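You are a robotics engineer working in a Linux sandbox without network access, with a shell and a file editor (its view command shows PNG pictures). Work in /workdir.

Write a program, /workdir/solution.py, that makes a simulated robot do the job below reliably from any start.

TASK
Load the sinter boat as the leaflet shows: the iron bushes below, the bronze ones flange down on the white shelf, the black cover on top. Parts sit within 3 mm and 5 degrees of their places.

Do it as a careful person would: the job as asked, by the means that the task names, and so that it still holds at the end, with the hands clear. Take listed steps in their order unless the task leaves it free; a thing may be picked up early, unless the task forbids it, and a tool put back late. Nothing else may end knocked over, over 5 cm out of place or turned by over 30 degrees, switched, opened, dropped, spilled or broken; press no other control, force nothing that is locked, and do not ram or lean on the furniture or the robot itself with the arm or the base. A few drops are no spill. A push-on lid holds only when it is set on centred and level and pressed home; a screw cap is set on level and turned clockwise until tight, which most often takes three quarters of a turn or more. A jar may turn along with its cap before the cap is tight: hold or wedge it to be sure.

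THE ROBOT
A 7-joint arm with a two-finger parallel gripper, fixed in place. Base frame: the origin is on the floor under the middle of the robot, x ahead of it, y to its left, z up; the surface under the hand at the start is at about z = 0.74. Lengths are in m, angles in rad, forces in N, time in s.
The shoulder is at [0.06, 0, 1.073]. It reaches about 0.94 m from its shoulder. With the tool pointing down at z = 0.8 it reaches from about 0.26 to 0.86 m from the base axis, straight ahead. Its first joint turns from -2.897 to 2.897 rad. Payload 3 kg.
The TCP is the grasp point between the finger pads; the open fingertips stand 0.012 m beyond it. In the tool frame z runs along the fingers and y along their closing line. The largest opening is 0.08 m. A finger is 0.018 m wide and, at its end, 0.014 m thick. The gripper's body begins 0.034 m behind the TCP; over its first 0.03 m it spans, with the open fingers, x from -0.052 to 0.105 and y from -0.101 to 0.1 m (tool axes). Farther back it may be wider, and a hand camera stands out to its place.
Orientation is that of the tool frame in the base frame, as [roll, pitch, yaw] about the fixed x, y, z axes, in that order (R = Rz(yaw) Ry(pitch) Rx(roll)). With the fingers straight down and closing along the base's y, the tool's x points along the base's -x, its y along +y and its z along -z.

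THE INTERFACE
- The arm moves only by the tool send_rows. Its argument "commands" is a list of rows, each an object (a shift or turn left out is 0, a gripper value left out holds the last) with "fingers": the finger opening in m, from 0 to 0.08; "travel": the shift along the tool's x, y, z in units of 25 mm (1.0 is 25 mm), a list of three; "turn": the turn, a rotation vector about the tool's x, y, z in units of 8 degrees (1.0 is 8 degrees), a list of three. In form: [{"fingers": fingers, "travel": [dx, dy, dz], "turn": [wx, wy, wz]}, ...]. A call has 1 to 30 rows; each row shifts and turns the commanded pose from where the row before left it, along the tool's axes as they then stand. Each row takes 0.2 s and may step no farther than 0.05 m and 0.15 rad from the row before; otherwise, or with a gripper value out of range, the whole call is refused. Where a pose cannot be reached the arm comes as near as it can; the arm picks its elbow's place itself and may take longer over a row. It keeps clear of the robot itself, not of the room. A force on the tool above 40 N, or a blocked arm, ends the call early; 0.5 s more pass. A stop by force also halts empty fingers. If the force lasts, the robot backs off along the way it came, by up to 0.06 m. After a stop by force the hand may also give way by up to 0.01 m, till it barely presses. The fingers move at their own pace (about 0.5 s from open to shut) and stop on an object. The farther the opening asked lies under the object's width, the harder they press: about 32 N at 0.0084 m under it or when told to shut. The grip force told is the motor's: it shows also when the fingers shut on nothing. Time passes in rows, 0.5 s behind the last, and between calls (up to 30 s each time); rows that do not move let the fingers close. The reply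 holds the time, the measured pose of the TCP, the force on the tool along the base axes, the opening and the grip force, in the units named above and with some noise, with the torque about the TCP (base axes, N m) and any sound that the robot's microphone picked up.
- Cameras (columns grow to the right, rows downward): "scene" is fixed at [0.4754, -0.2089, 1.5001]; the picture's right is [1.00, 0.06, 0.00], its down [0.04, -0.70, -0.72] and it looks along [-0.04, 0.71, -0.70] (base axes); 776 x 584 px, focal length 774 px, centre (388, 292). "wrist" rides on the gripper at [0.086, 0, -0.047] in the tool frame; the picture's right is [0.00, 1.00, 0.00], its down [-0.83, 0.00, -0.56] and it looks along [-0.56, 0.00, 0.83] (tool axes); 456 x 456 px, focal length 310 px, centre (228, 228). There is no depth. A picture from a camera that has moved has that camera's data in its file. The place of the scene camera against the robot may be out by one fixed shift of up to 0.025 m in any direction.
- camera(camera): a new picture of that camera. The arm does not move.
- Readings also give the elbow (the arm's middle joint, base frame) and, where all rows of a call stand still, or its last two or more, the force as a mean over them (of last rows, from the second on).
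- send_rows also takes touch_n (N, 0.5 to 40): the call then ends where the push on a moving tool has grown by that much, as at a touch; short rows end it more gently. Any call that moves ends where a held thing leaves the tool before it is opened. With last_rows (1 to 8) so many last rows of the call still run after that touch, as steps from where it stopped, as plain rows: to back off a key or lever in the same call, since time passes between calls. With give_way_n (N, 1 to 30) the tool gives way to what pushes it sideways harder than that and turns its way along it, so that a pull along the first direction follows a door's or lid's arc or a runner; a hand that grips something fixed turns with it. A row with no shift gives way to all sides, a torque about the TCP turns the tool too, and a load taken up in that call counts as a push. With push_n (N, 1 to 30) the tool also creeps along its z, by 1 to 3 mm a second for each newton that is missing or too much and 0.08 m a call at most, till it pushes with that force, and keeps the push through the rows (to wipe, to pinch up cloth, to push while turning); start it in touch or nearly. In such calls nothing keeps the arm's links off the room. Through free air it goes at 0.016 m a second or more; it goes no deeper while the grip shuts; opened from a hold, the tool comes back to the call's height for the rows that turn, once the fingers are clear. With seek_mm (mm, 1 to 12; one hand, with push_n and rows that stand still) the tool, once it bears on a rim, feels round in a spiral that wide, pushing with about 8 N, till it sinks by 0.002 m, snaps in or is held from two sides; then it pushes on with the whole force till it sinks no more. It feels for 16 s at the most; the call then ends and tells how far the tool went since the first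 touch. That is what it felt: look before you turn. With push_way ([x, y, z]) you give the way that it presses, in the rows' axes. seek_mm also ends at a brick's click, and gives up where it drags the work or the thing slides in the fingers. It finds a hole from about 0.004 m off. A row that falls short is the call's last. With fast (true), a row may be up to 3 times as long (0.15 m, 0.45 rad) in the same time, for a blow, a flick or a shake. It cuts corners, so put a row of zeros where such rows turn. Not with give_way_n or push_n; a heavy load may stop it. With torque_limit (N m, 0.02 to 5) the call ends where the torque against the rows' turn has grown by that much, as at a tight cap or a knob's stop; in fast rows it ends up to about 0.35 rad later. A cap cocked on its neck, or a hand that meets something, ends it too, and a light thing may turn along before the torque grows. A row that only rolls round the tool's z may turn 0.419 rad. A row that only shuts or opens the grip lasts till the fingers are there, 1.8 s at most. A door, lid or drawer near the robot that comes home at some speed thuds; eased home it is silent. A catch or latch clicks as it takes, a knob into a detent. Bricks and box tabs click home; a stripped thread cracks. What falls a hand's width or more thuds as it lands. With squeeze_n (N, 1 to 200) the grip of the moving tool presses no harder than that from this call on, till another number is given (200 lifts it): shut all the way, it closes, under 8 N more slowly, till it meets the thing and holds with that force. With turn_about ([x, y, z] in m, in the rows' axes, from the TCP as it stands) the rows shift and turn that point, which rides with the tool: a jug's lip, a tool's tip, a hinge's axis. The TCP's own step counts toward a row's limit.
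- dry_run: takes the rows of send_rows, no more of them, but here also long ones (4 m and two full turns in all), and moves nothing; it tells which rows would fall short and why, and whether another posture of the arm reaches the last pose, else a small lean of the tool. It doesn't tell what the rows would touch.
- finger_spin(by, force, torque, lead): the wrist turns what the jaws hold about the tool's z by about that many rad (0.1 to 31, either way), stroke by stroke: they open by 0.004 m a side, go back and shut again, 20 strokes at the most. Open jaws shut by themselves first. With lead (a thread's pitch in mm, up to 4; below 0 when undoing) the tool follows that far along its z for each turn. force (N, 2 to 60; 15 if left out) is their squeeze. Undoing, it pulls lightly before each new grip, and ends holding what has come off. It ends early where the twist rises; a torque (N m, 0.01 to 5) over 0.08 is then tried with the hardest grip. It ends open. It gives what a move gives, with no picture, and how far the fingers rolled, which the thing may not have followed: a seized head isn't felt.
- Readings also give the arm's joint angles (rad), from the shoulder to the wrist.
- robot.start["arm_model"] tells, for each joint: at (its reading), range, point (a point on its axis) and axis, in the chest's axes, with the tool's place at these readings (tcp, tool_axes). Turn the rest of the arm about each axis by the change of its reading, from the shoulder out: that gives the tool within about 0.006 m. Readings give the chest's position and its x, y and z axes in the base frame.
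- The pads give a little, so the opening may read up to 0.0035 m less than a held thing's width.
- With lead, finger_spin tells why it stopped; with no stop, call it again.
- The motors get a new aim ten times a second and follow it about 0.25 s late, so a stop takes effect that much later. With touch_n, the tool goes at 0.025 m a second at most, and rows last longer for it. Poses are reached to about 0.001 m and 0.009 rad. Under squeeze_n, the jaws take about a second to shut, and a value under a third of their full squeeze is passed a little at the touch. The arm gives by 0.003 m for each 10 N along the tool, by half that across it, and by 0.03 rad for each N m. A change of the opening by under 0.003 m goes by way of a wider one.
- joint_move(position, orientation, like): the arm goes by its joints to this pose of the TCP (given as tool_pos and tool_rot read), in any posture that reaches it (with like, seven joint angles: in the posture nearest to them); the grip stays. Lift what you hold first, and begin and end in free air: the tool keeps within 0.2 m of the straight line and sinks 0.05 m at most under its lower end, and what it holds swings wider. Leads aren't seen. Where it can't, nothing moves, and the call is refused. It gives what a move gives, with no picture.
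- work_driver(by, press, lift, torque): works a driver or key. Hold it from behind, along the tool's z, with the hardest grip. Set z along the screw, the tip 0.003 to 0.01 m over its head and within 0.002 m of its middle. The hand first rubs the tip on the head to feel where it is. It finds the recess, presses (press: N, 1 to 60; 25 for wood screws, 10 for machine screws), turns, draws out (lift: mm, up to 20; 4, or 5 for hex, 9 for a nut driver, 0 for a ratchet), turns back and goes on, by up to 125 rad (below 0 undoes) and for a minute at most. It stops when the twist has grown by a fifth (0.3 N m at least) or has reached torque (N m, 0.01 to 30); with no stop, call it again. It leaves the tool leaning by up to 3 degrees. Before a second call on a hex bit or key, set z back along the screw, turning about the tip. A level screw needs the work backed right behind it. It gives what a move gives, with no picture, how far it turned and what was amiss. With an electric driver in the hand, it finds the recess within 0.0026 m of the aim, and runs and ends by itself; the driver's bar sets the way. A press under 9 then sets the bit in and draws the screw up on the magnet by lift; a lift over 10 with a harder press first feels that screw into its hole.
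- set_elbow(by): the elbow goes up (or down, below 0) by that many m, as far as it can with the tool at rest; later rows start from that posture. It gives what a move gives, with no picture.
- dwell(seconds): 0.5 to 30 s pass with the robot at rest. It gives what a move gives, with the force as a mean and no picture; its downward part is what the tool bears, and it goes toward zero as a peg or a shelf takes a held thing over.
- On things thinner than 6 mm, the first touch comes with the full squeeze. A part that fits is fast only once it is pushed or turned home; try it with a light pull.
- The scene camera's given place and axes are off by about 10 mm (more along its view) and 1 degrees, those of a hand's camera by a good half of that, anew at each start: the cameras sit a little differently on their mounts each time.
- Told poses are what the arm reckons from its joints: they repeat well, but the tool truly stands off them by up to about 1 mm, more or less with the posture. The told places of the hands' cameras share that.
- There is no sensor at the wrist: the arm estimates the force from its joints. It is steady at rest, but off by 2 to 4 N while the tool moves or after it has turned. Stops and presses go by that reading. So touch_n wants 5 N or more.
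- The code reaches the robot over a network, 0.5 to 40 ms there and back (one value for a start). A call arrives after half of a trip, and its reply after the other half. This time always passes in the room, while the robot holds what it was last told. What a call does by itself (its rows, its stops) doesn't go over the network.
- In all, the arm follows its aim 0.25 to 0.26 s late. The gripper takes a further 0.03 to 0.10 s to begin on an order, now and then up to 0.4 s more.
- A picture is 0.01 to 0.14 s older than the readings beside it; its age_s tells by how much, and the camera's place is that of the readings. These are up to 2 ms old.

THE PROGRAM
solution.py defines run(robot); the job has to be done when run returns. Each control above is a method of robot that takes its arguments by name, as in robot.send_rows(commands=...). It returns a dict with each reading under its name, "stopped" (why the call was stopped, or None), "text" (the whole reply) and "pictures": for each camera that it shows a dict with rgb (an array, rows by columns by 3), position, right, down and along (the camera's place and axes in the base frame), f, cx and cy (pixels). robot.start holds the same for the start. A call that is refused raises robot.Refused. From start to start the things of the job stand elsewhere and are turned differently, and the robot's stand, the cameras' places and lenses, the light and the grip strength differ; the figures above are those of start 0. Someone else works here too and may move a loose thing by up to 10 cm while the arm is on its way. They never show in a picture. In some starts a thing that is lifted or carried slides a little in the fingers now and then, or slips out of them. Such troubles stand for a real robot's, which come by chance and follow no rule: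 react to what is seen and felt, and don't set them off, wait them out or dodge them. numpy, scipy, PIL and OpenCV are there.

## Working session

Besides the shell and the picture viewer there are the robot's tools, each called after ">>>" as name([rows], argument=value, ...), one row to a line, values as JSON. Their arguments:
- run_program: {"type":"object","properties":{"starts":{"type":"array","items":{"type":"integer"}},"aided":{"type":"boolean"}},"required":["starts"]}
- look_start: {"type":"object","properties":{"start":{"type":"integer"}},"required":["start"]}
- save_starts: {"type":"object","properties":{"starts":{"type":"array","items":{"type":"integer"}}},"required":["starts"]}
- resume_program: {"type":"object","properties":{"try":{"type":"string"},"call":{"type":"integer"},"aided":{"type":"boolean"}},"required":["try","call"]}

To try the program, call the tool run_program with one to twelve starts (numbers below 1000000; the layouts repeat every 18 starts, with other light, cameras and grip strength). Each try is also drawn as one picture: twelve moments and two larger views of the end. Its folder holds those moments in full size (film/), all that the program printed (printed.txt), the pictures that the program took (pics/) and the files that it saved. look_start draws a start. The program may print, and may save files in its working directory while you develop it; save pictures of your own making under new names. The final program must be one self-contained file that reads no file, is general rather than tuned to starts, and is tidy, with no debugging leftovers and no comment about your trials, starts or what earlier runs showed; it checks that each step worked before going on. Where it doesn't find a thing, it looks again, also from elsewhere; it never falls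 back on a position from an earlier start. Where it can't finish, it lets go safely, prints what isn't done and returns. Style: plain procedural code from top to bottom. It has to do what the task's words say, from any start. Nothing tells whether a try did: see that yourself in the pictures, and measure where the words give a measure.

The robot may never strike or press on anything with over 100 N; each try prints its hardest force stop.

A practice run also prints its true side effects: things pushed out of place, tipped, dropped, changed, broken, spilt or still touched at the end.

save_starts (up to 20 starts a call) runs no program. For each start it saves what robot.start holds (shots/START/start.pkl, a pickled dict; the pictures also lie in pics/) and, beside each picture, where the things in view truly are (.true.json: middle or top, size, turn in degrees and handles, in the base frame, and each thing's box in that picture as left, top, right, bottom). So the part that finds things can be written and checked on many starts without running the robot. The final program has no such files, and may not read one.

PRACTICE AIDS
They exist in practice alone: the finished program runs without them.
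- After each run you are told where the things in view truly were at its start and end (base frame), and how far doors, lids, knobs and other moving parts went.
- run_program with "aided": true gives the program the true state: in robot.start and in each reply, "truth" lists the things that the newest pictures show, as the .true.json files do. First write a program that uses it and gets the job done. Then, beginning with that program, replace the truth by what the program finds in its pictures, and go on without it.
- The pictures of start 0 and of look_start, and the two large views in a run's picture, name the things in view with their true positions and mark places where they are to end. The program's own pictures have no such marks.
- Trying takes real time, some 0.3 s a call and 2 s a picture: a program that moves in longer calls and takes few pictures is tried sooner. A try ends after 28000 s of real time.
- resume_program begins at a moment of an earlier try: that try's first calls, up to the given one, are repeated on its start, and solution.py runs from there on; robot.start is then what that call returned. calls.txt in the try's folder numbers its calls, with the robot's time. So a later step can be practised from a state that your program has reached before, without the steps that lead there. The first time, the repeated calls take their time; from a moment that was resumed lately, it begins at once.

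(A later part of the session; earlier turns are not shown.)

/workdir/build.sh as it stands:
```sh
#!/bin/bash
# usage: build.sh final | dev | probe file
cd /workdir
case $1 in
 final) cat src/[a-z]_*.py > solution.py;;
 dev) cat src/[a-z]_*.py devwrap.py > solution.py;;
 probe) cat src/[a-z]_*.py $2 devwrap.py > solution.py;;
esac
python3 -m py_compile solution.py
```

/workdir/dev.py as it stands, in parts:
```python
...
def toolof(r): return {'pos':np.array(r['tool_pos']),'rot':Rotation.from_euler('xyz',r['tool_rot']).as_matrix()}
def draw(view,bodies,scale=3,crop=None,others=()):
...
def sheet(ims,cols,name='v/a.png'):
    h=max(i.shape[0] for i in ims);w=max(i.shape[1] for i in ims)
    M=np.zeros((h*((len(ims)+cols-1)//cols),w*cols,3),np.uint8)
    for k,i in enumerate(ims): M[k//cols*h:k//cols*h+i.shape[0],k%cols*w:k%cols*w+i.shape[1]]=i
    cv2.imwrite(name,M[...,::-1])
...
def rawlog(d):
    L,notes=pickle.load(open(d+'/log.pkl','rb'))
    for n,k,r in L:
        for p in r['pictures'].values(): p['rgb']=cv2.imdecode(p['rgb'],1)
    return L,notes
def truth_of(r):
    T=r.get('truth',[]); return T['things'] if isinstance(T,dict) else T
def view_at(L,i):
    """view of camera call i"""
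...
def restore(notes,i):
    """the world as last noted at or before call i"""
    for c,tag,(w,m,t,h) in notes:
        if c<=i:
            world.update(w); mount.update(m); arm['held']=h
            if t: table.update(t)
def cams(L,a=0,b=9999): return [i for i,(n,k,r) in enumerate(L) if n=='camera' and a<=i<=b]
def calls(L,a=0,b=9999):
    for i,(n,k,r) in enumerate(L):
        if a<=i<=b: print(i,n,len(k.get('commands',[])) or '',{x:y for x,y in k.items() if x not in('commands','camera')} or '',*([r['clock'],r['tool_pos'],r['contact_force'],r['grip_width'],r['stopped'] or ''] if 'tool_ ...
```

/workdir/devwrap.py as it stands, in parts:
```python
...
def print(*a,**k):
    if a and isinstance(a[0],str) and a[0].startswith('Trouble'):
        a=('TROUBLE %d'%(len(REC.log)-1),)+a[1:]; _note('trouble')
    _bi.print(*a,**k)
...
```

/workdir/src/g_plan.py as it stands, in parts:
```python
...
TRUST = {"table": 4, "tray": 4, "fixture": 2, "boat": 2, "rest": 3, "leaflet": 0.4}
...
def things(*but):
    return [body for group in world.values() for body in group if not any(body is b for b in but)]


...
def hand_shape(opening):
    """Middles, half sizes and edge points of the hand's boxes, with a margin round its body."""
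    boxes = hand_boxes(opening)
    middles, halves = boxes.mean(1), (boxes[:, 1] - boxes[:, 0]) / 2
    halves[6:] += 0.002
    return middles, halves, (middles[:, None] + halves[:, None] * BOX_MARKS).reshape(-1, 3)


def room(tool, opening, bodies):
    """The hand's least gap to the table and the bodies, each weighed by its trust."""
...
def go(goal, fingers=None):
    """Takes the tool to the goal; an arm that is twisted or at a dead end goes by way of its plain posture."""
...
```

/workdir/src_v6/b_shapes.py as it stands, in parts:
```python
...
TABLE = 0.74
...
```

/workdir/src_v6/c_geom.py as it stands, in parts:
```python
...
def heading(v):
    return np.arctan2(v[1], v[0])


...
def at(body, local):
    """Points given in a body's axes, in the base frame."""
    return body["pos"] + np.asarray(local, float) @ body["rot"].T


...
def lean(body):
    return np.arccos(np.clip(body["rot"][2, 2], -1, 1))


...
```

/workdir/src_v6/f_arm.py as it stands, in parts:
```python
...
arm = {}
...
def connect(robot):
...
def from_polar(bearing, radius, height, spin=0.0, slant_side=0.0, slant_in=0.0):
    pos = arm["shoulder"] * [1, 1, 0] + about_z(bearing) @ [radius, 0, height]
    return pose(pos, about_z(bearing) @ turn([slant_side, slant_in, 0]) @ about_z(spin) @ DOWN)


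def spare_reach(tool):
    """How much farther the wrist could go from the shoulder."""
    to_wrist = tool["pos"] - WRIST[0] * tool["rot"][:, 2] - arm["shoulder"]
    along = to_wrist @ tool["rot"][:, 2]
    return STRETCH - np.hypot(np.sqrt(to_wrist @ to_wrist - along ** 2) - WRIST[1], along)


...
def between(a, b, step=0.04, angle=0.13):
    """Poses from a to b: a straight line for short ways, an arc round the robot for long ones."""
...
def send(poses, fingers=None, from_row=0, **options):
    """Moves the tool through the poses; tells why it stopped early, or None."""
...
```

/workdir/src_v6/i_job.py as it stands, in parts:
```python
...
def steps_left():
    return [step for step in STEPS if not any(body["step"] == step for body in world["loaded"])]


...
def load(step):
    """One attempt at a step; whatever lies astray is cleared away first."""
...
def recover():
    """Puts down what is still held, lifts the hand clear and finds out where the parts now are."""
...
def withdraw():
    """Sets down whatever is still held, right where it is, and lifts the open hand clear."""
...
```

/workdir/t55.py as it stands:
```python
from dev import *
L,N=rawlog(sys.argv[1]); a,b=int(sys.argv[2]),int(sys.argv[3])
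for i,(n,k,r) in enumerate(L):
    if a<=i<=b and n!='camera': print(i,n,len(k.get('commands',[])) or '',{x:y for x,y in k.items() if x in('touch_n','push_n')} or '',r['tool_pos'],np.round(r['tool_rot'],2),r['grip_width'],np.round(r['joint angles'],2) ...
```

>>> resume_program(try="038_start3013", call=178, aided=true)

```text
start 3013: the program ran to its end; ended at 557 s after 23 calls; force stops 0; side effects: none; picture: runs/040_start3013/film.png
truly, at the start (base frame, m): long iron bush middle [0.75, 0.032, 0.752], turned 84.0 degrees; flanged bronze bush middle [0.765, 0.3, 0.751], turned -82.0 degrees; long iron bush middle [0.451, 0.098, 0.754], turned -179.0 degrees; flanged bronze bush middle [0.831, 0.1, 0.751], turned -174.0 degrees; long iron bush middle [0.742, -0.02, 0.754], turned -120.0 degrees; flanged bronze bush middle [0.612, 0.267, 0.757], turned 81.0 degrees; ceramic prop middle [0.712, -0.083, 0.77], turned -130.0 degrees; ceramic prop middle [0.419, -0.253, 0.77], turned -14.0 degrees; ceramic prop middle [0.679, -0.587, 0.77], turned -131.0 degrees; ceramic prop middle [0.727, -0.196, 0.77], turned 126.0 degrees; ceramic shelf middle [0.543, -0.436, 0.76], turned 156.0 degrees; graphite cover middle [0.714, -0.411, 0.758], turned -105.0 degrees; sinter boat base middle [0.6, -0.135, 0.76], turned -90.0 degrees
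truly, at the end (base frame, m): long iron bush middle [0.6, -0.181, 0.774], turned 16.0 degrees; flanged bronze bush middle [0.765, 0.3, 0.751], turned -82.0 degrees; long iron bush middle [0.6, -0.135, 0.774], turned 167.0 degrees; flanged bronze bush middle [0.831, 0.1, 0.751], turned -174.0 degrees; long iron bush middle [0.6, -0.089, 0.774], turned -73.0 degrees; flanged bronze bush middle [0.612, 0.267, 0.757], turned 81.0 degrees; ceramic prop middle [0.599, -0.047, 0.79], turned -123.0 degrees; ceramic prop middle [0.419, -0.253, 0.77], turned -14.0 degrees; ceramic prop middle [0.679, -0.587, 0.77], turned -131.0 degrees; ceramic prop middle [0.599, -0.223, 0.79], turned 149.0 degrees; ceramic shelf middle [0.485, -0.562, 0.75], turned 127.0 degrees; graphite cover middle [0.714, -0.411, 0.758], turned -105.0 degrees; plate rest middle [0.671, -0.4, 0.747], turned -105.0 degrees; sinter boat base middle [0.6, -0.135, 0.76], turned -90.0 degrees
Done held 0.0538 [([0.539, -0.445, 0.797], 149.0, 16)]
Done set [ 0.484 -0.561  0.744] [([0.485, -0.562, 0.75], 127.0, 0)]
clock 557 real 116 cpu 62 calls 24
```

```bash
cd /workdir; cat > p_dead.py <<'E'

def probe(robot):
    arm['site']=np.array([0.84,0.118,0.74]); recover()
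    load(steps_left()[0]); print('Done',len(steps_left()))
E
python3 mkresume.py runs/038_start3013 290 p_dead.py
```

```text
(no output)
```

>>> resume_program(try="038_start3013", call=290, aided=true)

```text
start 3013: the program ran to its end; ended at 783 s after 34 calls; force stops 0; side effects: none; picture: runs/041_start3013/film.png
truly, at the start (base frame, m): long iron bush middle [0.75, 0.032, 0.752], turned 84.0 degrees; flanged bronze bush middle [0.765, 0.3, 0.751], turned -82.0 degrees; long iron bush middle [0.451, 0.098, 0.754], turned -179.0 degrees; flanged bronze bush middle [0.831, 0.1, 0.751], turned -174.0 degrees; long iron bush middle [0.742, -0.02, 0.754], turned -120.0 degrees; flanged bronze bush middle [0.612, 0.267, 0.757], turned 81.0 degrees; ceramic prop middle [0.712, -0.083, 0.77], turned -130.0 degrees; ceramic prop middle [0.419, -0.253, 0.77], turned -14.0 degrees; ceramic prop middle [0.679, -0.587, 0.77], turned -131.0 degrees; ceramic prop middle [0.727, -0.196, 0.77], turned 126.0 degrees; ceramic shelf middle [0.543, -0.436, 0.76], turned 156.0 degrees; graphite cover middle [0.714, -0.411, 0.758], turned -105.0 degrees; sinter boat base middle [0.6, -0.135, 0.76], turned -90.0 degrees
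truly, at the end (base frame, m): long iron bush middle [0.6, -0.181, 0.774], turned 16.0 degrees; flanged bronze bush middle [0.599, -0.135, 0.823], turned -105.0 degrees; long iron bush middle [0.6, -0.135, 0.774], turned 167.0 degrees; long iron bush middle [0.6, -0.089, 0.774], turned -73.0 degrees; flanged bronze bush middle [0.6, -0.089, 0.823], turned 55.0 degrees; ceramic prop middle [0.599, -0.047, 0.79], turned -123.0 degrees; ceramic prop middle [0.6, -0.046, 0.842], turned 22.0 degrees; ceramic prop middle [0.679, -0.587, 0.77], turned -131.0 degrees; ceramic prop middle [0.599, -0.223, 0.79], turned 149.0 degrees; ceramic shelf middle [0.599, -0.135, 0.814], turned -90.0 degrees; graphite cover middle [0.72, -0.409, 0.758], turned -110.0 degrees; sinter boat base middle [0.6, -0.135, 0.76], turned -90.0 degrees; bush carrier tray middle [0.646, 0.148, 0.743], turned -4.0 degrees; leaflet middle [0.922, -0.172, 0.873], turned -88.0 degrees; plate rest middle [0.679, -0.393, 0.747], turned -111.0 degrees
Done 2
clock 783 real 76 cpu 21 calls 35
```

```bash
cd /workdir; cat runs/041_start3013/out.txt; python3 t55.py runs/041_start3013 0 40 | cut -c1-100
```

```text
   missing ['bronze']
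   closer #19 bronze [0.598, -0.181, 0.821] 0.57>0.72
   missing []
   seen [ 0.024  0.196 -0.166] 0.7 0.72
#26 t771 prop (0.418 -0.253 0.740) lean 0 s0.77 | cost 0.0 spin 1.6 tilt 0 open 37/21.4
   seat [ 0.578  0.125 -0.095] calls 3
   seen [-0.008  0.898 -0.001] 0.0 0.76
Done 2
clock 783 real 76 cpu 21 calls 35
0 start   [0.3145, -0.2702, 1.0131] [-3.14 -0.    3.14] 0.08 [-0.76 -0.47 -0.05  2.7  -0.03  0.91 -0
1 send_rows 2  [0.661, -0.2494, 0.8914] [-3.14 -0.45 -2.81] 0.0796 [-0.26  0.73 -0.07  1.43 -0.23  1
2 send_rows 3  [0.6605, -0.2495, 0.9473] [-3.14 -0.45 -2.81] 0.0796 [-0.26  0.66 -0.07  1.4  -0.23  
3 send_rows 18  [0.8197, 0.0943, 0.9901] [-3.14  0.   -2.26] 0.0796 [ 0.01  0.82  0.18  1.06 -0.14  
5 send_rows 17  [0.8316, 0.1312, 0.9909] [-3.14 -0.2  -1.06] 0.0796 [ 0.05  0.86  0.28  1.01 -0.43  
7 send_rows 26  [0.8105, 0.1268, 0.9899] [3.14 0.   2.85] 0.0796 [0.17 0.79 0.   1.1  0.   1.25 0.46
9 send_rows 19  [0.5121, -0.1427, 0.9747] [-3.14  0.25 -3.07] 0.0796 [-0.19 -0.16 -0.12  2.6   0.16 
11 send_rows 30  [0.6818, -0.1582, 0.9747] [-3.14  0.25 -0.26] 0.0796 [-0.29  0.52  0.05  1.54 -0.02
12 send_rows 2  [0.6818, -0.1581, 0.9748] [-3.14  0.25 -0.26] 0.0796 [-0.29  0.52  0.05  1.54 -0.02 
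14 send_rows 7  [0.6823, -0.1573, 0.9747] [-3.14  0.25 -0.26] 0.0796 [-0.29  0.52  0.05  1.54 -0.02 
16 send_rows 11  [0.5643, -0.1694, 0.9545] [ 3.14 -0.2  -0.34] 0.0796 [-0.34  0.05  0.02  2.41 -0.01
18 send_rows 10  [0.6228, -0.1899, 0.9562] [-3.14  0.25 -0.34] 0.0796 [-0.35  0.4   0.02  1.79 -0.  
20 send_rows 25  [0.4383, -0.2237, 0.8996] [-3.14 -0.2  -2.19] 0.0796 [-0.33  0.   -0.17  2.57 -0.35
22 send_rows 10  [0.4178, -0.2532, 0.8284] [-3.14 -0.   -2.18] 0.037 [-0.4   0.2  -0.2   2.6   0.1  
24 send_rows 7  [0.4179, -0.2532, 0.8285] [-3.14 -0.   -2.18] 0.037 [-0.4   0.19 -0.2   2.6   0.1   
25 send_rows 23 {'touch_n': 7.0} [0.4181, -0.2536, 0.7733] [-3.14 -0.   -2.18] 0.037 [-0.46  0.37 -0
26 send_rows 2  [0.4182, -0.2536, 0.7734] [-3.14 -0.   -2.18] 0.0214 [-0.46  0.37 -0.12  2.56  0.19 
27 send_rows 23  [0.5986, -0.0478, 0.878] [-3.14  0.   -1.58] 0.0214 [-0.13  0.28  0.04  2.26 -0.02 
29 send_rows 2  [0.5988, -0.0477, 0.8618] [-3.14  0.   -1.58] 0.0214 [-0.13  0.32  0.04  2.26 -0.02 
30 send_rows 2  [0.5989, -0.0478, 0.8584] [ 3.14  0.   -1.57] 0.0214 [-0.13  0.32  0.04  2.26 -0.02 
31 send_rows 8 {'touch_n': 7.0} [0.5991, -0.0478, 0.8452] [ 3.14  0.   -1.57] 0.0214 [-0.13  0.35  0
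32 send_rows 2  [0.599, -0.0478, 0.8452] [ 3.14  0.   -1.57] 0.0315 [-0.13  0.35  0.04  2.25 -0.03  
33 send_rows 3  [0.5988, -0.0479, 0.9001] [ 3.14  0.   -1.57] 0.0315 [-0.14  0.23  0.05  2.25 -0.02 
```

View /workdir/runs/041_start3013/film.png

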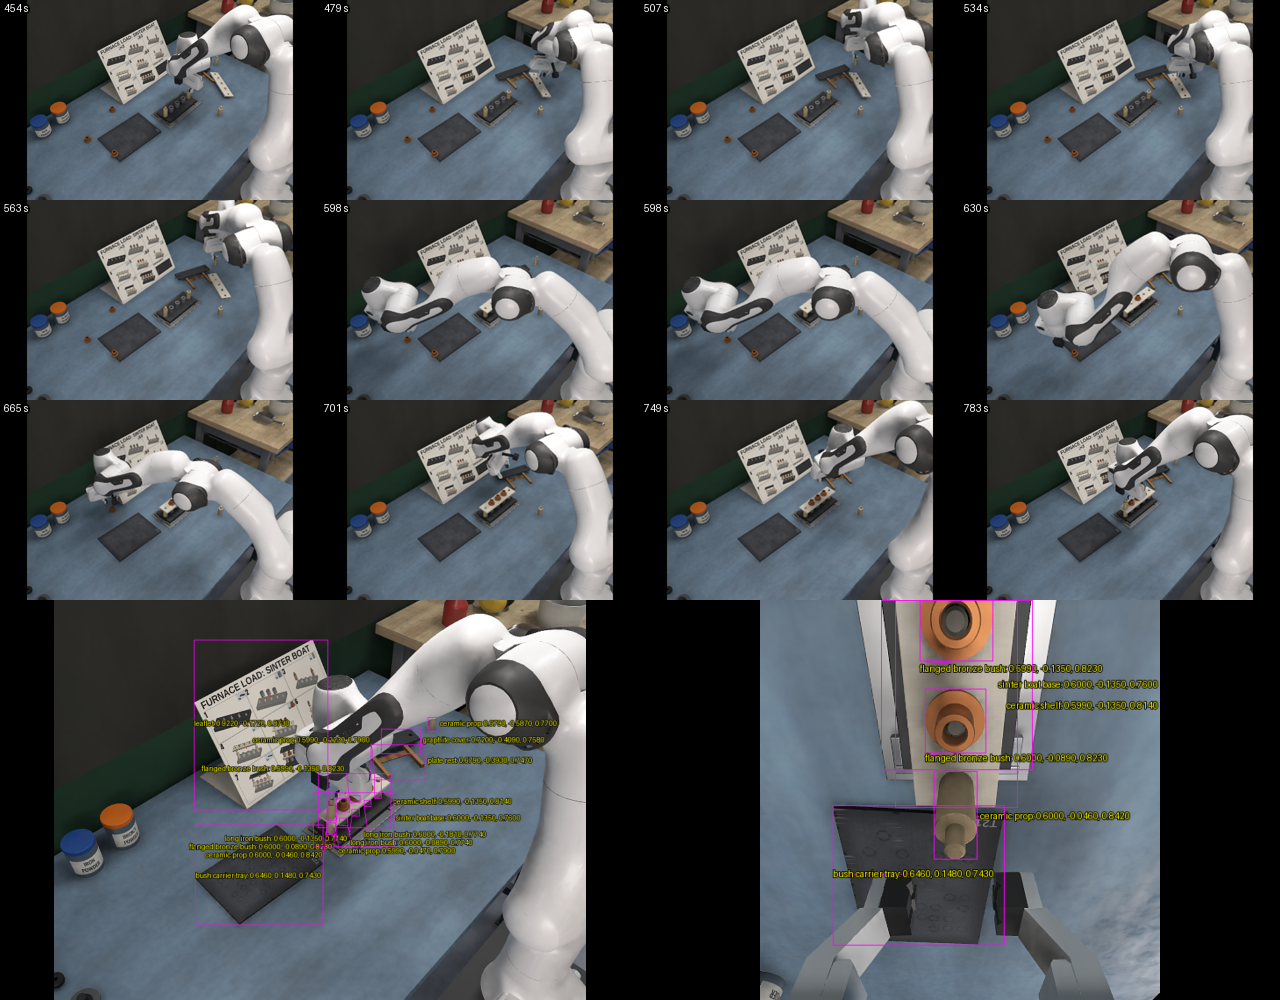

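```bash
cd /workdir; cat > p_dead.py <<'E'

def run(robot):
    connect(robot)
    go(from_polar(0.14,0.6,1.05,0))
    print('Done',send(between(arm['aim'],from_polar(0.14,0.8,1.055,0))),arm['tool']['pos'],spare_reach(arm['tool']))
    go(from_polar(0.14,0.76,0.98,0.3),0.08); print('Done',arm['tool']['pos'])
    withdraw()
E
./build.sh probe p_dead.py
```

```text
(no output)
```

>>> run_program(starts=[3013], aided=true)

```text
start 3013: the program ran to its end; ended at 23 s after 7 calls; force stops 0; side effects: none; picture: runs/042_start3013/film.png
truly, at the start (base frame, m): long iron bush middle [0.75, 0.032, 0.752], turned 84.0 degrees; flanged bronze bush middle [0.765, 0.3, 0.751], turned -82.0 degrees; long iron bush middle [0.451, 0.098, 0.754], turned -179.0 degrees; flanged bronze bush middle [0.831, 0.1, 0.751], turned -174.0 degrees; long iron bush middle [0.742, -0.02, 0.754], turned -120.0 degrees; flanged bronze bush middle [0.612, 0.267, 0.757], turned 81.0 degrees; ceramic prop middle [0.712, -0.083, 0.77], turned -130.0 degrees; ceramic prop middle [0.419, -0.253, 0.77], turned -14.0 degrees; ceramic prop middle [0.679, -0.587, 0.77], turned -131.0 degrees; ceramic prop middle [0.727, -0.196, 0.77], turned 126.0 degrees; ceramic shelf middle [0.543, -0.436, 0.76], turned 156.0 degrees; graphite cover middle [0.714, -0.411, 0.758], turned -105.0 degrees; sinter boat base middle [0.6, -0.135, 0.76], turned -90.0 degrees
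truly, at the end (base frame, m): long iron bush middle [0.75, 0.032, 0.752], turned 84.0 degrees; flanged bronze bush middle [0.765, 0.3, 0.751], turned -82.0 degrees; long iron bush middle [0.451, 0.098, 0.754], turned -179.0 degrees; flanged bronze bush middle [0.831, 0.1, 0.751], turned -174.0 degrees; long iron bush middle [0.742, -0.02, 0.754], turned -120.0 degrees; flanged bronze bush middle [0.612, 0.267, 0.757], turned 81.0 degrees; ceramic prop middle [0.712, -0.083, 0.77], turned -130.0 degrees; ceramic prop middle [0.419, -0.253, 0.77], turned -14.0 degrees; ceramic prop middle [0.679, -0.587, 0.77], turned -131.0 degrees; ceramic prop middle [0.727, -0.196, 0.77], turned 126.0 degrees; ceramic shelf middle [0.543, -0.436, 0.76], turned 156.0 degrees; graphite cover middle [0.714, -0.411, 0.758], turned -105.0 degrees; sinter boat base middle [0.6, -0.135, 0.76], turned -90.0 degrees
Done fell short [0.835 0.109 1.054] -7.660688059507592e-05
Done [0.812 0.106 0.979]
clock 23 real 12 cpu 1 calls 8
```

```bash
cd /workdir; ./build.sh dev; awk 'length>120' src/*.py
```

```text
(no output)
```

>>> run_program(starts=[3049,3050,3051,3052,3053,3054,3055,3056,3057,3058,3059,3067], aided=true)

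```text
start 3049: the program ran to its end; ended at 639 s after 281 calls; force stops 0; side effects: none; picture: runs/043_start3049/film.png
truly, at the start (base frame, m): long iron bush middle [0.75, 0.032, 0.752], turned 84.0 degrees; flanged bronze bush middle [0.765, 0.3, 0.751], turned -82.0 degrees; long iron bush middle [0.451, 0.098, 0.754], turned -179.0 degrees; flanged bronze bush middle [0.831, 0.1, 0.751], turned -174.0 degrees; long iron bush middle [0.742, -0.02, 0.754], turned -120.0 degrees; flanged bronze bush middle [0.612, 0.267, 0.757], turned 81.0 degrees; ceramic prop middle [0.712, -0.083, 0.77], turned -130.0 degrees; ceramic prop middle [0.419, -0.253, 0.77], turned -14.0 degrees; ceramic prop middle [0.679, -0.587, 0.77], turned -131.0 degrees; ceramic prop middle [0.727, -0.196, 0.77], turned 126.0 degrees; ceramic shelf middle [0.543, -0.436, 0.76], turned 156.0 degrees; graphite cover middle [0.714, -0.411, 0.758], turned -105.0 degrees
truly, at the end (base frame, m): long iron bush middle [0.6, -0.181, 0.774], turned 15.0 degrees; flanged bronze bush middle [0.6, -0.089, 0.823], turned -105.0 degrees; long iron bush middle [0.6, -0.134, 0.774], turned 167.0 degrees; flanged bronze bush middle [0.599, -0.182, 0.823], turned -66.0 degrees; long iron bush middle [0.6, -0.088, 0.774], turned -74.0 degrees; flanged bronze bush middle [0.599, -0.136, 0.823], turned 55.0 degrees; ceramic prop middle [0.6, -0.047, 0.79], turned -123.0 degrees; ceramic prop middle [0.6, -0.047, 0.842], turned 22.0 degrees; ceramic prop middle [0.6, -0.224, 0.842], turned -178.0 degrees; ceramic prop middle [0.6, -0.223, 0.79], turned 143.0 degrees; ceramic shelf middle [0.599, -0.136, 0.814], turned 90.0 degrees; graphite cover middle [0.6, -0.136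, 0.86], turned -90.0 degrees
TROUBLE 148 the hand touched something on its way down
Done: all twelve parts were seen at their places.
clock 639 real 803 cpu 125 calls 282

start 3050: the program ran to its end; ended at 537 s after 253 calls; force stops 0; side effects: none; picture: runs/043_start3050/film.png
truly, at the start (base frame, m): long iron bush middle [0.597, 0.102, 0.754], turned -31.0 degrees; flanged bronze bush middle [0.467, 0.043, 0.751], turned -78.0 degrees; long iron bush middle [0.618, 0.34, 0.76], turned 91.0 degrees; flanged bronze bush middle [0.795, 0.116, 0.751], turned -33.0 degrees; long iron bush middle [0.79, -0.034, 0.754], turned -40.0 degrees; flanged bronze bush middle [0.713, 0.273, 0.755], turned 64.0 degrees; ceramic prop middle [0.744, 0.102, 0.77], turned -13.0 degrees; ceramic prop middle [0.791, -0.468, 0.77], turned 101.0 degrees; ceramic prop middle [0.652, -0.411, 0.77], turned 44.0 degrees; ceramic prop middle [0.436, -0.359, 0.77], turned 9.0 degrees; ceramic shelf middle [0.721, -0.33, 0.764], turned -92.0 degrees; graphite cover middle [0.811, -0.332, 0.758], turned -92.0 degrees
truly, at the end (base frame, m): long iron bush middle [0.65, -0.082, 0.774], turned 87.0 degrees; flanged bronze bush middle [0.65, -0.036, 0.823], turned -84.0 degrees; long iron bush middle [0.65, 0.011, 0.774], turned 59.0 degrees; flanged bronze bush middle [0.65, -0.083, 0.823], turned 18.0 degrees; long iron bush middle [0.651, -0.035, 0.774], turned 9.0 degrees; flanged bronze bush middle [0.65, 0.009, 0.823], turned -21.0 degrees; ceramic prop middle [0.65, 0.053, 0.79], turned -21.0 degrees; ceramic prop middle [0.651, -0.123, 0.842], turned 59.0 degrees; ceramic prop middle [0.651, 0.053, 0.842], turned 79.0 degrees; ceramic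 prop middle [0.651, -0.123, 0.79], turned 53.0 degrees; ceramic shelf middle [0.65, -0.036, 0.814], turned -90.0 degrees; graphite cover middle [0.651, -0.035, 0.86], turned -90.0 degrees
Done: all twelve parts were seen at their places.
clock 538 real 679 cpu 94 calls 254

start 3051: the program ran to its end; ended at 507 s after 243 calls; force stops 0; side effects: none; picture: runs/043_start3051/film.png
truly, at the start (base frame, m): long iron bush middle [0.586, 0.22, 0.754], turned -176.0 degrees; flanged bronze bush middle [0.796, -0.01, 0.751], turned 21.0 degrees; long iron bush middle [0.763, 0.108, 0.754], turned 106.0 degrees; flanged bronze bush middle [0.513, 0.298, 0.751], turned -96.0 degrees; long iron bush middle [0.725, 0.198, 0.76], turned 39.0 degrees; flanged bronze bush middle [0.856, 0.275, 0.751], turned -98.0 degrees; ceramic prop middle [0.798, -0.064, 0.77], turned 143.0 degrees; ceramic prop middle [0.528, 0.041, 0.77], turned -96.0 degrees; ceramic prop middle [0.49, -0.183, 0.77], turned -71.0 degrees; ceramic prop middle [0.703, -0.163, 0.77], turned -94.0 degrees; ceramic shelf middle [0.531, -0.399, 0.75], turned 161.0 degrees; graphite cover middle [0.791, -0.254, 0.758], turned -86.0 degrees
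truly, at the end (base frame, m): long iron bush middle [0.65, 0.061, 0.774], turned 162.0 degrees; flanged bronze bush middle [0.65, 0.061, 0.823], turned 142.0 degrees; long iron bush middle [0.65, -0.03, 0.774], turned 157.0 degrees; flanged bronze bush middle [0.65, 0.015, 0.823], turned -130.0 degrees; long iron bush middle [0.65, 0.016, 0.774], turned 22.0 degrees; flanged bronze bush middle [0.65, -0.031, 0.823], turned -177.0 degrees; ceramic prop middle [0.65, -0.072, 0.842], turned -152.0 degrees; ceramic prop middle [0.65, 0.104, 0.79], turned -102.0 degrees; ceramic prop middle [0.65, 0.103, 0.842], turned -49.0 degrees; ceramic prop middle [0.65, -0.073, 0.79], turned -80.0 degrees; ceramic shelf middle [0.65, 0.015, 0.814], turned -90.0 degrees; graphite cover middle [0.651, 0.015, 0.86], turned -90.0 degrees
Done: all twelve parts were seen at their places.
clock 507 real 667 cpu 78 calls 244

start 3052: the program ran to its end; ended at 516 s after 253 calls; force stops 0; side effects: none; picture: runs/043_start3052/film.png
truly, at the start (base frame, m): long iron bush middle [0.75, -0.107, 0.754], turned 69.0 degrees; flanged bronze bush middle [0.441, 0.136, 0.751], turned 26.0 degrees; long iron bush middle [0.781, 0.316, 0.754], turned 51.0 degrees; flanged bronze bush middle [0.719, -0.019, 0.751], turned 6.0 degrees; long iron bush middle [0.756, 0.094, 0.754], turned -169.0 degrees; flanged bronze bush middle [0.449, 0.199, 0.751], turned 74.0 degrees; ceramic prop middle [0.698, -0.101, 0.77], turned -60.0 degrees; ceramic prop middle [0.382, -0.021, 0.77], turned -127.0 degrees; ceramic prop middle [0.429, -0.234, 0.77], turned 48.0 degrees; ceramic prop middle [0.476, -0.287, 0.77], turned 33.0 degrees; ceramic shelf middle [0.553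, -0.326, 0.75], turned -93.0 degrees; graphite cover middle [0.712, -0.305, 0.758], turned -81.0 degrees; bush carrier tray middle [0.635, 0.245, 0.743], turned 0.0 degrees; sinter boat base middle [0.6, -0.035, 0.76], turned -90.0 degrees
truly, at the end (base frame, m): long iron bush middle [0.6, -0.035, 0.774], turned 137.0 degrees; flanged bronze bush middle [0.599, 0.01, 0.823], turned 16.0 degrees; long iron bush middle [0.6, -0.081, 0.774], turned 27.0 degrees; flanged bronze bush middle [0.599, -0.082, 0.823], turned -52.0 degrees; long iron bush middle [0.6, 0.012, 0.774], turned -87.0 degrees; flanged bronze bush middle [0.599, -0.036, 0.823], turned 46.0 degrees; ceramic prop middle [0.599, 0.053, 0.79], turned -52.0 degrees; ceramic prop middle [0.6, -0.123, 0.79], turned -123.0 degrees; ceramic prop middle [0.6, 0.053, 0.842], turned 65.0 degrees; ceramic prop middle [0.6, -0.122, 0.842], turned 67.0 degrees; ceramic shelf middle [0.599, -0.035, 0.814], turned -90.0 degrees; graphite cover middle [0.6, -0.034, 0.86], turned -90.0 degrees; bush carrier tray middle [0.635, 0.245, 0.743], turned 0.0 degrees; sinter boat base middle [0.6, -0.035, 0.76], turned -90.0 degrees
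TROUBLE 146 a move stopped: stopped in row 7: the held thing left the tool; the commanded pose is now the measured one
Done: all twelve parts were seen at their places.
clock 516 real 659 cpu 81 calls 254

start 3053: the program ran to its end; ended at 596 s after 279 calls; force stops 0; side effects: none; picture: runs/043_start3053/film.png
truly, at the start (base frame, m): long iron bush middle [0.746, 0.055, 0.754], turned -164.0 degrees; flanged bronze bush middle [0.746, -0.205, 0.751], turned 7.0 degrees; long iron bush middle [0.643, 0.044, 0.76], turned -54.0 degrees; flanged bronze bush middle [0.819, 0.148, 0.751], turned 146.0 degrees; long iron bush middle [0.663, -0.054, 0.76], turned -130.0 degrees; flanged bronze bush middle [0.507, -0.128, 0.751], turned -87.0 degrees; ceramic prop middle [0.725, -0.379, 0.77], turned 21.0 degrees; ceramic prop middle [0.444, -0.233, 0.77], turned -176.0 degrees; ceramic prop middle [0.697, -0.321, 0.77], turned 106.0 degrees; ceramic prop middle [0.449, -0.377, 0.77], turned -165.0 degrees; ceramic shelf middle [0.523, -0.63, 0.758], turned 144.0 degrees; graphite cover middle [0.612, -0.508, 0.758], turned -66.0 degrees; bush carrier tray middle [0.635, 0.045, 0.743], turned 0.0 degrees; sinter boat base middle [0.6, -0.235, 0.76], turned -90.0 degrees
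truly, at the end (base frame, m): long iron bush middle [0.601, -0.189, 0.774], turned -168.0 degrees; flanged bronze bush middle [0.601, -0.189, 0.823], turned -45.0 degrees; long iron bush middle [0.6, -0.281, 0.774], turned -58.0 degrees; flanged bronze bush middle [0.601, -0.28, 0.823], turned 135.0 degrees; long iron bush middle [0.6, -0.236, 0.774], turned -125.0 degrees; flanged bronze bush middle [0.601, -0.235, 0.823], turned -12.0 degrees; ceramic prop middle [0.6, -0.148, 0.842], turned 21.0 degrees; ceramic prop middle [0.6, -0.147, 0.79], turned -144.0 degrees; ceramic prop middle [0.601, -0.323, 0.842], turned 58.0 degrees; ceramic prop middle [0.6, -0.323, 0.79], turned -121.0 degrees; ceramic shelf middle [0.601, -0.235, 0.814], turned 90.0 degrees; graphite cover middle [0.601, -0.235, 0.86], turned -89.0 degrees; bush carrier tray middle [0.635, 0.045, 0.743], turned 0.0 degrees; sinter boat base middle [0.6, -0.236, 0.76], turned -90.0 degrees
TROUBLE 186 a move stopped: stopped in row 15: the held thing left the tool; the commanded pose is now the measured one
Done: all twelve parts were seen at their places.
clock 596 real 762 cpu 115 calls 280

start 3054: the program ran to its end; ended at 490 s after 237 calls; force stops 0; side effects: none; picture: runs/043_start3054/film.png
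truly, at the start (base frame, m): long iron bush middle [0.787, 0.091, 0.754], turned -10.0 degrees; flanged bronze bush middle [0.752, -0.095, 0.751], turned -93.0 degrees; long iron bush middle [0.837, 0.002, 0.754], turned 40.0 degrees; flanged bronze bush middle [0.725, 0.356, 0.757], turned 160.0 degrees; long iron bush middle [0.835, 0.213, 0.754], turned -134.0 degrees; flanged bronze bush middle [0.46, 0.259, 0.751], turned -144.0 degrees; ceramic prop middle [0.534, -0.082, 0.77], turned -107.0 degrees; ceramic prop middle [0.833, -0.221, 0.77], turned -17.0 degrees; ceramic prop middle [0.503, -0.288, 0.77], turned 108.0 degrees; ceramic prop middle [0.583, -0.363, 0.77], turned -172.0 degrees; ceramic shelf middle [0.674, -0.295, 0.764], turned -90.0 degrees; graphite cover middle [0.764, -0.296, 0.758], turned -90.0 degrees
truly, at the end (base frame, m): long iron bush middle [0.651, -0.036, 0.774], turned 43.0 degrees; flanged bronze bush middle [0.652, -0.035, 0.823], turned -162.0 degrees; long iron bush middle [0.651, 0.011, 0.774], turned 130.0 degrees; flanged bronze bush middle [0.652, 0.011, 0.823], turned 132.0 degrees; long iron bush middle [0.65, -0.081, 0.774], turned 135.0 degrees; flanged bronze bush middle [0.652, -0.08, 0.823], turned -176.0 degrees; ceramic prop middle [0.651, 0.052, 0.79], turned -98.0 degrees; ceramic prop middle [0.651, -0.124, 0.842], turned 74.0 degrees; ceramic prop middle [0.651, -0.123, 0.79], turned 126.0 degrees; ceramic prop middle [0.652, 0.052, 0.842], turned -137.0 degrees; ceramic shelf middle [0.652, -0.035, 0.814], turned -90.0 degrees; graphite cover middle [0.652, -0.035, 0.86], turned -90.0 degrees
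Done: all twelve parts were seen at their places.
clock 490 real 633 cpu 72 calls 238

start 3055: the program ran to its end; ended at 516 s after 244 calls; force stops 0; side effects: none; picture: runs/043_start3055/film.png
truly, at the start (base frame, m): long iron bush middle [0.82, -0.042, 0.754], turned -137.0 degrees; flanged bronze bush middle [0.675, 0.335, 0.757], turned 86.0 degrees; long iron bush middle [0.473, 0.117, 0.754], turned -158.0 degrees; flanged bronze bush middle [0.85, 0.406, 0.751], turned 46.0 degrees; long iron bush middle [0.8, 0.077, 0.754], turned -131.0 degrees; flanged bronze bush middle [0.503, 0.176, 0.751], turned -106.0 degrees; ceramic prop middle [0.528, 0.017, 0.77], turned 112.0 degrees; ceramic prop middle [0.55, -0.197, 0.77], turned -5.0 degrees; ceramic prop middle [0.605, -0.212, 0.77], turned -62.0 degrees; ceramic prop middle [0.478, 0.011, 0.77], turned 142.0 degrees; ceramic shelf middle [0.561, -0.38, 0.75], turned 123.0 degrees; graphite cover middle [0.797, -0.216, 0.758], turned -90.0 degrees; sinter boat base middle [0.65, 0.015, 0.76], turned -90.0 degrees; bush carrier tray middle [0.699, 0.312, 0.743], turned -3.0 degrees
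truly, at the end (base frame, m): long iron bush middle [0.65, -0.032, 0.774], turned -44.0 degrees; flanged bronze bush middle [0.651, 0.059, 0.823], turned 57.0 degrees; long iron bush middle [0.65, 0.015, 0.774], turned -173.0 degrees; flanged bronze bush middle [0.651, -0.031, 0.823], turned -71.0 degrees; long iron bush middle [0.651, 0.061, 0.774], turned -62.0 degrees; flanged bronze bush middle [0.651, 0.014, 0.823], turned -128.0 degrees; ceramic prop middle [0.65, 0.103, 0.79], turned 154.0 degrees; ceramic prop middle [0.651, 0.102, 0.842], turned 16.0 degrees; ceramic prop middle [0.651, -0.074, 0.79], turned -12.0 degrees; ceramic prop middle [0.651, -0.074, 0.842], turned 140.0 degrees; ceramic shelf middle [0.651, 0.014, 0.814], turned 90.0 degrees; graphite cover middle [0.651, 0.014, 0.86], turned -90.0 degrees; sinter boat base middle [0.65, 0.015, 0.76], turned -90.0 degrees; bush carrier tray middle [0.699, 0.312, 0.743], turned -3.0 degrees
Done: all twelve parts were seen at their places.
clock 516 real 681 cpu 82 calls 245

start 3056: the program ran to its end; ended at 480 s after 236 calls; force stops 0; side effects: none; picture: runs/043_start3056/film.png
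truly, at the start (base frame, m): long iron bush middle [0.461, 0.433, 0.754], turned 171.0 degrees; flanged bronze bush middle [0.463, 0.127, 0.751], turned -1.0 degrees; long iron bush middle [0.804, 0.396, 0.76], turned 113.0 degrees; flanged bronze bush middle [0.781, -0.015, 0.751], turned -24.0 degrees; long iron bush middle [0.716, 0.36, 0.76], turned -74.0 degrees; flanged bronze bush middle [0.833, 0.249, 0.751], turned 151.0 degrees; ceramic prop middle [0.495, -0.331, 0.77], turned 71.0 degrees; ceramic prop middle [0.532, 0.095, 0.77], turned 151.0 degrees; ceramic prop middle [0.806, -0.119, 0.77], turned 125.0 degrees; ceramic prop middle [0.537, -0.062, 0.77], turned 102.0 degrees; ceramic shelf middle [0.614, -0.268, 0.764], turned -70.0 degrees; graphite cover middle [0.698, -0.237, 0.758], turned -70.0 degrees; sinter boat base middle [0.65, 0.065, 0.76], turned -90.0 degrees
truly, at the end (base frame, m): long iron bush middle [0.65, 0.065, 0.774], turned 124.0 degrees; flanged bronze bush middle [0.65, 0.064, 0.823], turned -18.0 degrees; long iron bush middle [0.649, 0.019, 0.774], turned 10.0 degrees; flanged bronze bush middle [0.65, 0.11, 0.823], turned -69.0 degrees; long iron bush middle [0.65, 0.111, 0.774], turned -103.0 degrees; flanged bronze bush middle [0.65, 0.019, 0.823], turned -137.0 degrees; ceramic prop middle [0.649, 0.154, 0.842], turned 108.0 degrees; ceramic prop middle [0.65, -0.023, 0.79], turned 140.0 degrees; ceramic prop middle [0.65, -0.023, 0.842], turned 179.0 degrees; ceramic prop middle [0.649, 0.153, 0.79], turned 110.0 degrees; ceramic shelf middle [0.65, 0.065, 0.814], turned -90.0 degrees; graphite cover middle [0.65, 0.065, 0.86], turned -89.0 degrees; sinter boat base middle [0.65, 0.065, 0.76], turned -90.0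 degrees
Done: all twelve parts were seen at their places.
clock 480 real 663 cpu 75 calls 237

start 3057: the program ran to its end; ended at 714 s after 289 calls; force stops 0; side effects: none; picture: runs/043_start3057/film.png
truly, at the start (base frame, m): long iron bush middle [0.373, 0.15, 0.754], turned -5.0 degrees; flanged bronze bush middle [0.572, 0.233, 0.757], turned 147.0 degrees; long iron bush middle [0.566, 0.412, 0.754], turned 139.0 degrees; flanged bronze bush middle [0.8, 0.249, 0.751], turned 9.0 degrees; long iron bush middle [0.691, 0.221, 0.76], turned 109.0 degrees; flanged bronze bush middle [0.719, -0.032, 0.751], turned 31.0 degrees; ceramic prop middle [0.481, -0.393, 0.77], turned -90.0 degrees; ceramic prop middle [0.656, -0.218, 0.77], turned 169.0 degrees; ceramic prop middle [0.52, -0.415, 0.77], turned -177.0 degrees; ceramic prop middle [0.907, -0.288, 0.77], turned 50.0 degrees; ceramic shelf middle [0.49, -0.007, 0.75], turned -92.0 degrees; graphite cover middle [0.728, -0.318, 0.758], turned -89.0 degrees; sinter boat base middle [0.6, -0.035, 0.76], turned -90.0 degrees; bush carrier tray middle [0.631, 0.239, 0.743], turned -2.0 degrees
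truly, at the end (base frame, m): long iron bush middle [0.601, 0.011, 0.774], turned -31.0 degrees; flanged bronze bush middle [0.601, -0.036, 0.823], turned 123.0 degrees; long iron bush middle [0.601, -0.035, 0.774], turned 101.0 degrees; flanged bronze bush middle [0.601, -0.082, 0.823], turned 108.0 degrees; long iron bush middle [0.601, -0.081, 0.774], turned 90.0 degrees; flanged bronze bush middle [0.601, 0.01, 0.823], turned -15.0 degrees; ceramic prop middle [0.601, -0.123, 0.79], turned -1.0 degrees; ceramic prop middle [0.601, 0.053, 0.79], turned -171.0 degrees; ceramic prop middle [0.601, 0.052, 0.842], turned -135.0 degrees; ceramic prop middle [0.601, -0.123, 0.842], turned -36.0 degrees; ceramic shelf middle [0.601, -0.036, 0.814], turned -90.0 degrees; graphite cover middle [0.602, -0.036, 0.86], turned -90.0 degrees; sinter boat base middle [0.6, -0.035, 0.76], turned -90.0 degrees; bush carrier tray middle [0.631, 0.239, 0.743], turned -2.0 degrees
TROUBLE 180 a move stopped: stopped in row 7: the held thing left the tool; the commanded pose is now the measured one
Done: all twelve parts were seen at their places.
clock 714 real 891 cpu 174 calls 290

start 3058: the program ran to its end; ended at 622 s after 290 calls; force stops 0; side effects: none; picture: runs/043_start3058/film.png
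truly, at the start (base frame, m): long iron bush middle [0.601, 0.356, 0.754], turned 67.0 degrees; flanged bronze bush middle [0.789, 0.006, 0.751], turned 113.0 degrees; long iron bush middle [0.569, -0.133, 0.754], turned 165.0 degrees; flanged bronze bush middle [0.764, 0.201, 0.757], turned -147.0 degrees; long iron bush middle [0.665, 0.098, 0.76], turned -16.0 degrees; flanged bronze bush middle [0.644, 0.199, 0.757], turned 45.0 degrees; ceramic prop middle [0.537, -0.185, 0.77], turned 44.0 degrees; ceramic prop middle [0.457, -0.159, 0.77], turned 76.0 degrees; ceramic prop middle [0.459, -0.389, 0.77], turned 161.0 degrees; ceramic prop middle [0.729, -0.5, 0.77], turned 180.0 degrees; ceramic shelf middle [0.725, -0.345, 0.764], turned -84.0 degrees; graphite cover middle [0.814, -0.336, 0.758], turned -84.0 degrees; bush carrier tray middle [0.685, 0.195, 0.743], turned 0.0 degrees; sinter boat base middle [0.65, -0.085, 0.76], turned -90.0 degrees
truly, at the end (base frame, m): long iron bush middle [0.651, -0.039, 0.774], turned 33.0 degrees; flanged bronze bush middle [0.651, -0.132, 0.823], turned 68.0 degrees; long iron bush middle [0.651, -0.131, 0.774], turned -150.0 degrees; flanged bronze bush middle [0.652, -0.039, 0.823], turned -164.0 degrees; long iron bush middle [0.65, -0.085, 0.774], turned -24.0 degrees; flanged bronze bush middle [0.651, -0.086, 0.823], turned 26.0 degrees; ceramic prop middle [0.65, -0.173, 0.79], turned 95.0 degrees; ceramic prop middle [0.651, 0.004, 0.842], turned 102.0 degrees; ceramic prop middle [0.651, 0.003, 0.79], turned -155.0 degrees; ceramic prop middle [0.65, -0.172, 0.842], turned -54.0 degrees; ceramic shelf middle [0.651, -0.085, 0.814], turned -90.0 degrees; graphite cover middle [0.651, -0.084, 0.86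], turned 90.0 degrees; bush carrier tray middle [0.685, 0.195, 0.743], turned 0.0 degrees; sinter boat base middle [0.65, -0.085, 0.76], turned -90.0 degrees
TROUBLE 46 a move stopped: stopped in row 16: the held thing left the tool; the commanded pose is now the measured one
TROUBLE 207 a move stopped: stopped in row 9: the held thing left the tool; the commanded pose is now the measured one
Done: all twelve parts were seen at their places.
clock 622 real 776 cpu 103 calls 291

start 3059: the program ran to its end; ended at 483 s after 237 calls; force stops 0; side effects: none; picture: runs/043_start3059/film.png
truly, at the start (base frame, m): long iron bush middle [0.849, -0.071, 0.754], turned -159.0 degrees; flanged bronze bush middle [0.616, 0.116, 0.751], turned -145.0 degrees; long iron bush middle [0.85, 0.061, 0.754], turned 173.0 degrees; flanged bronze bush middle [0.864, 0.124, 0.757], turned -150.0 degrees; long iron bush middle [0.636, 0.35, 0.754], turned 156.0 degrees; flanged bronze bush middle [0.697, 0.219, 0.755], turned -119.0 degrees; ceramic prop middle [0.524, -0.463, 0.77], turned -94.0 degrees; ceramic prop middle [0.568, -0.081, 0.77], turned -93.0 degrees; ceramic prop middle [0.636, -0.243, 0.77], turned -48.0 degrees; ceramic prop middle [0.829, -0.133, 0.77], turned -4.0 degrees; ceramic shelf middle [0.692, -0.44, 0.764], turned -70.0 degrees; graphite cover middle [0.771, -0.384, 0.758], turned -70.0 degrees; sinter boat base middle [0.7, -0.085, 0.76], turned -90.0 degrees
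truly, at the end (base frame, m): long iron bush middle [0.7, -0.131, 0.774], turned -108.0 degrees; flanged bronze bush middle [0.699, -0.086, 0.823], turned -157.0 degrees; long iron bush middle [0.7, -0.039, 0.774], turned 124.0 degrees; flanged bronze bush middle [0.7, -0.133, 0.823], turned -70.0 degrees; long iron bush middle [0.699, -0.085, 0.774], turned 125.0 degrees; flanged bronze bush middle [0.7, -0.041, 0.823], turned 155.0 degrees; ceramic prop middle [0.699, -0.173, 0.842], turned -49.0 degrees; ceramic prop middle [0.7, 0.003, 0.79], turned -83.0 degrees; ceramic prop middle [0.699, -0.173, 0.79], turned -25.0 degrees; ceramic prop middle [0.699, 0.003, 0.842], turned 36.0 degrees; ceramic shelf middle [0.7, -0.086, 0.814], turned -90.0 degrees; graphite cover middle [0.699, -0.085, 0.86], turned -90.0 degrees; sinter boat base middle [0.7, -0.085, 0.76], turned -90.0 degrees
Done: all twelve parts were seen at their places.
clock 483 real 634 cpu 76 calls 238

start 3067: the program ran to its end; ended at 673 s after 282 calls; force stops 0; side effects: none; picture: runs/043_start3067/film.png
truly, at the start (base frame, m): long iron bush middle [0.75, 0.032, 0.752], turned 84.0 degrees; flanged bronze bush middle [0.765, 0.3, 0.751], turned -82.0 degrees; long iron bush middle [0.451, 0.098, 0.754], turned -179.0 degrees; flanged bronze bush middle [0.831, 0.1, 0.751], turned -174.0 degrees; long iron bush middle [0.742, -0.02, 0.754], turned -120.0 degrees; flanged bronze bush middle [0.612, 0.267, 0.757], turned 81.0 degrees; ceramic prop middle [0.712, -0.083, 0.77], turned -130.0 degrees; ceramic prop middle [0.419, -0.253, 0.77], turned -14.0 degrees; ceramic prop middle [0.679, -0.587, 0.77], turned -131.0 degrees; ceramic prop middle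 [0.727, -0.196, 0.77], turned 126.0 degrees; ceramic shelf middle [0.543, -0.436, 0.76], turned 156.0 degrees; graphite cover middle [0.714, -0.411, 0.758], turned -105.0 degrees; sinter boat base middle [0.6, -0.135, 0.76], turned -90.0 degrees
truly, at the end (base frame, m): long iron bush middle [0.6, -0.18, 0.774], turned 15.0 degrees; flanged bronze bush middle [0.6, -0.136, 0.823], turned -105.0 degrees; long iron bush middle [0.6, -0.135, 0.774], turned 167.0 degrees; flanged bronze bush middle [0.6, -0.182, 0.823], turned -62.0 degrees; long iron bush middle [0.6, -0.089, 0.774], turned -73.0 degrees; flanged bronze bush middle [0.6, -0.091, 0.823], turned 55.0 degrees; ceramic prop middle [0.6, -0.048, 0.79], turned -123.0 degrees; ceramic prop middle [0.6, -0.047, 0.842], turned 21.0 degrees; ceramic prop middle [0.6, -0.223, 0.842], turned 2.0 degrees; ceramic prop middle [0.6, -0.223, 0.79], turned 143.0 degrees; ceramic shelf middle [0.6, -0.136, 0.814], turned 90.0 degrees; graphite cover middle [0.6, -0.134, 0.86], turned -90.0 degrees; sinter boat base middle [0.6, -0.135, 0.76], turned -90.0 degrees
Done: all twelve parts were seen at their places.
clock 673 real 821 cpu 141 calls 283
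```

```bash
cd /workdir; grep -n -A8 "TROUBLE 148" runs/043_start3049/out.txt | cut -c1-140; grep -h " shelf .* lean [1-9]" runs/043*/out.txt | cut -c1-110; cat > t59.py <<'E'
from dev import *
L,N=rawlog('runs/043_start3049')
calls(L,145,150)
restore(N,148)
for b in things():
    if b['kind'] in('shelf','rest','cover'): print(b['kind'],b['pos'],np.degrees(heading(b['rot'][:,0])),np.degrees(lean(b)),b['score'])
for i in (142,144,146,152,154): 
    if L[i][0]=='camera': print(i,[(t['name'][:6],t['centre'],t['yaw'],t['tilt']) for t in truth_of(L[i][2]) if t['name'] in('ceramic shelf','plate rest')])
tool=toolof(L[148][2]); 
for b in things():
    if b['kind'] in('shelf','rest','cover'): print(b['kind'],room(tool,round(L[148][2]['grip_width'],3),[b])/TRUST.get(b['kind'],1))
print('low',at(tool,hand_shape(0.07)[2])[:,2].min()-TABLE)
cs=cams(L,140,148)[-3:]; V=[view_at(L,i) for i in cs]
sheet([draw(v,[b for b in things() if b['kind'] in('shelf','rest')],1) for v in V],3)
E
python3 t59.py | cut -c1-200
```

```text
18:TROUBLE 148 the hand touched something on its way down
19-   missing []
20-#170 t418 shelf (0.502 -0.498 0.740) lean 0 s0.81 | cost 0.5 spin 3.1 tilt 0 open 69/53.8
21-   grip [-0.932  0.005  0.608] 0.6
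22-   seat [-0.582 -0.156 -0.316] calls 3
23-   seen [-0.608 -0.56   0.003] 0.0 0.78
24-#187 t452 bronze (0.611 0.267 0.745) lean 0 s0.79 | cost 0.2 spin 1.6 tilt 0 open 35/19.3
25-   seat [ 0.282 -0.447 -0.858] calls 3
26-   seen [-0.355 -0.447 -0.   ] 0.0 0.78
#132 t334 shelf (0.544 -0.432 0.750) lean 22 s0.79 | cost 5.1 spin 0.3 tilt 0 open 70/52.9 DETOUR
#132 t304 shelf (0.526 -0.626 0.748) lean 19 s0.78 | cost 6.2 spin 0.3 tilt 0 open 70/52.7 DETOUR
#145 t378 shelf (0.544 -0.433 0.751) lean 22 s0.67 | cost 4.9 spin 0.3 tilt 0 open 70/52.8 DETOUR
145 send_rows 12  365.5 [0.4858, -0.5569, 0.8085] [-1.3, -1.4, 0.1] 0.0689 
146 camera  
147 send_rows 7  367.9 [0.4858, -0.5569, 0.8086] [-0.7, -0.6, -0.1] 0.0689 
148 send_rows 23 {'touch_n': 7.0} 372.1 [0.4865, -0.5569, 0.7712] [-2.0, 0.1, 2.0] 0.0689 stopped in row 18: the force on the tool changed by as much as was asked; the commanded pose now lies on the r
149 send_rows 2  373.2 [0.4856, -0.5574, 0.7711] [-1.3, 0.0, 1.2] 0.0787 
150 send_rows 3  374.4 [0.4851, -0.5572, 0.8263] [-0.3, 0.0, 0.5] 0.0787 
cover [ 0.7136 -0.411   0.7533] 75.40584373427453 0.0648356590326297 0.8987165168840036
rest [ 0.6696 -0.3997  0.7395] 75.55095804172888 0.023687672032760995 0.8047242363552638
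shelf [ 0.4858 -0.5568  0.74  ] -52.22120840774309 0.005212973463443899 0.7077635941155404
142 [('cerami', [0.486, -0.558, 0.75], 128.0, 0), ('plate ', [0.671, -0.4, 0.747], -105.0, 0)]
144 [('cerami', [0.486, -0.558, 0.75], 128.0, 0), ('plate ', [0.671, -0.4, 0.747], -105.0, 0)]
146 [('cerami', [0.486, -0.558, 0.75], 128.0, 0), ('plate ', [0.671, -0.4, 0.747], -105.0, 0)]
152 [('cerami', [0.502, -0.498, 0.75], 128.0, 0), ('plate ', [0.671, -0.4, 0.747], -105.0, 0)]
154 [('cerami', [0.502, -0.498, 0.75], 128.0, 0), ('plate ', [0.671, -0.4, 0.747], -105.0, 0)]
cover 0.07660556592912116
rest 0.025535188643040385
shelf 0.013197890357213884
low 0.01915118780999736
```

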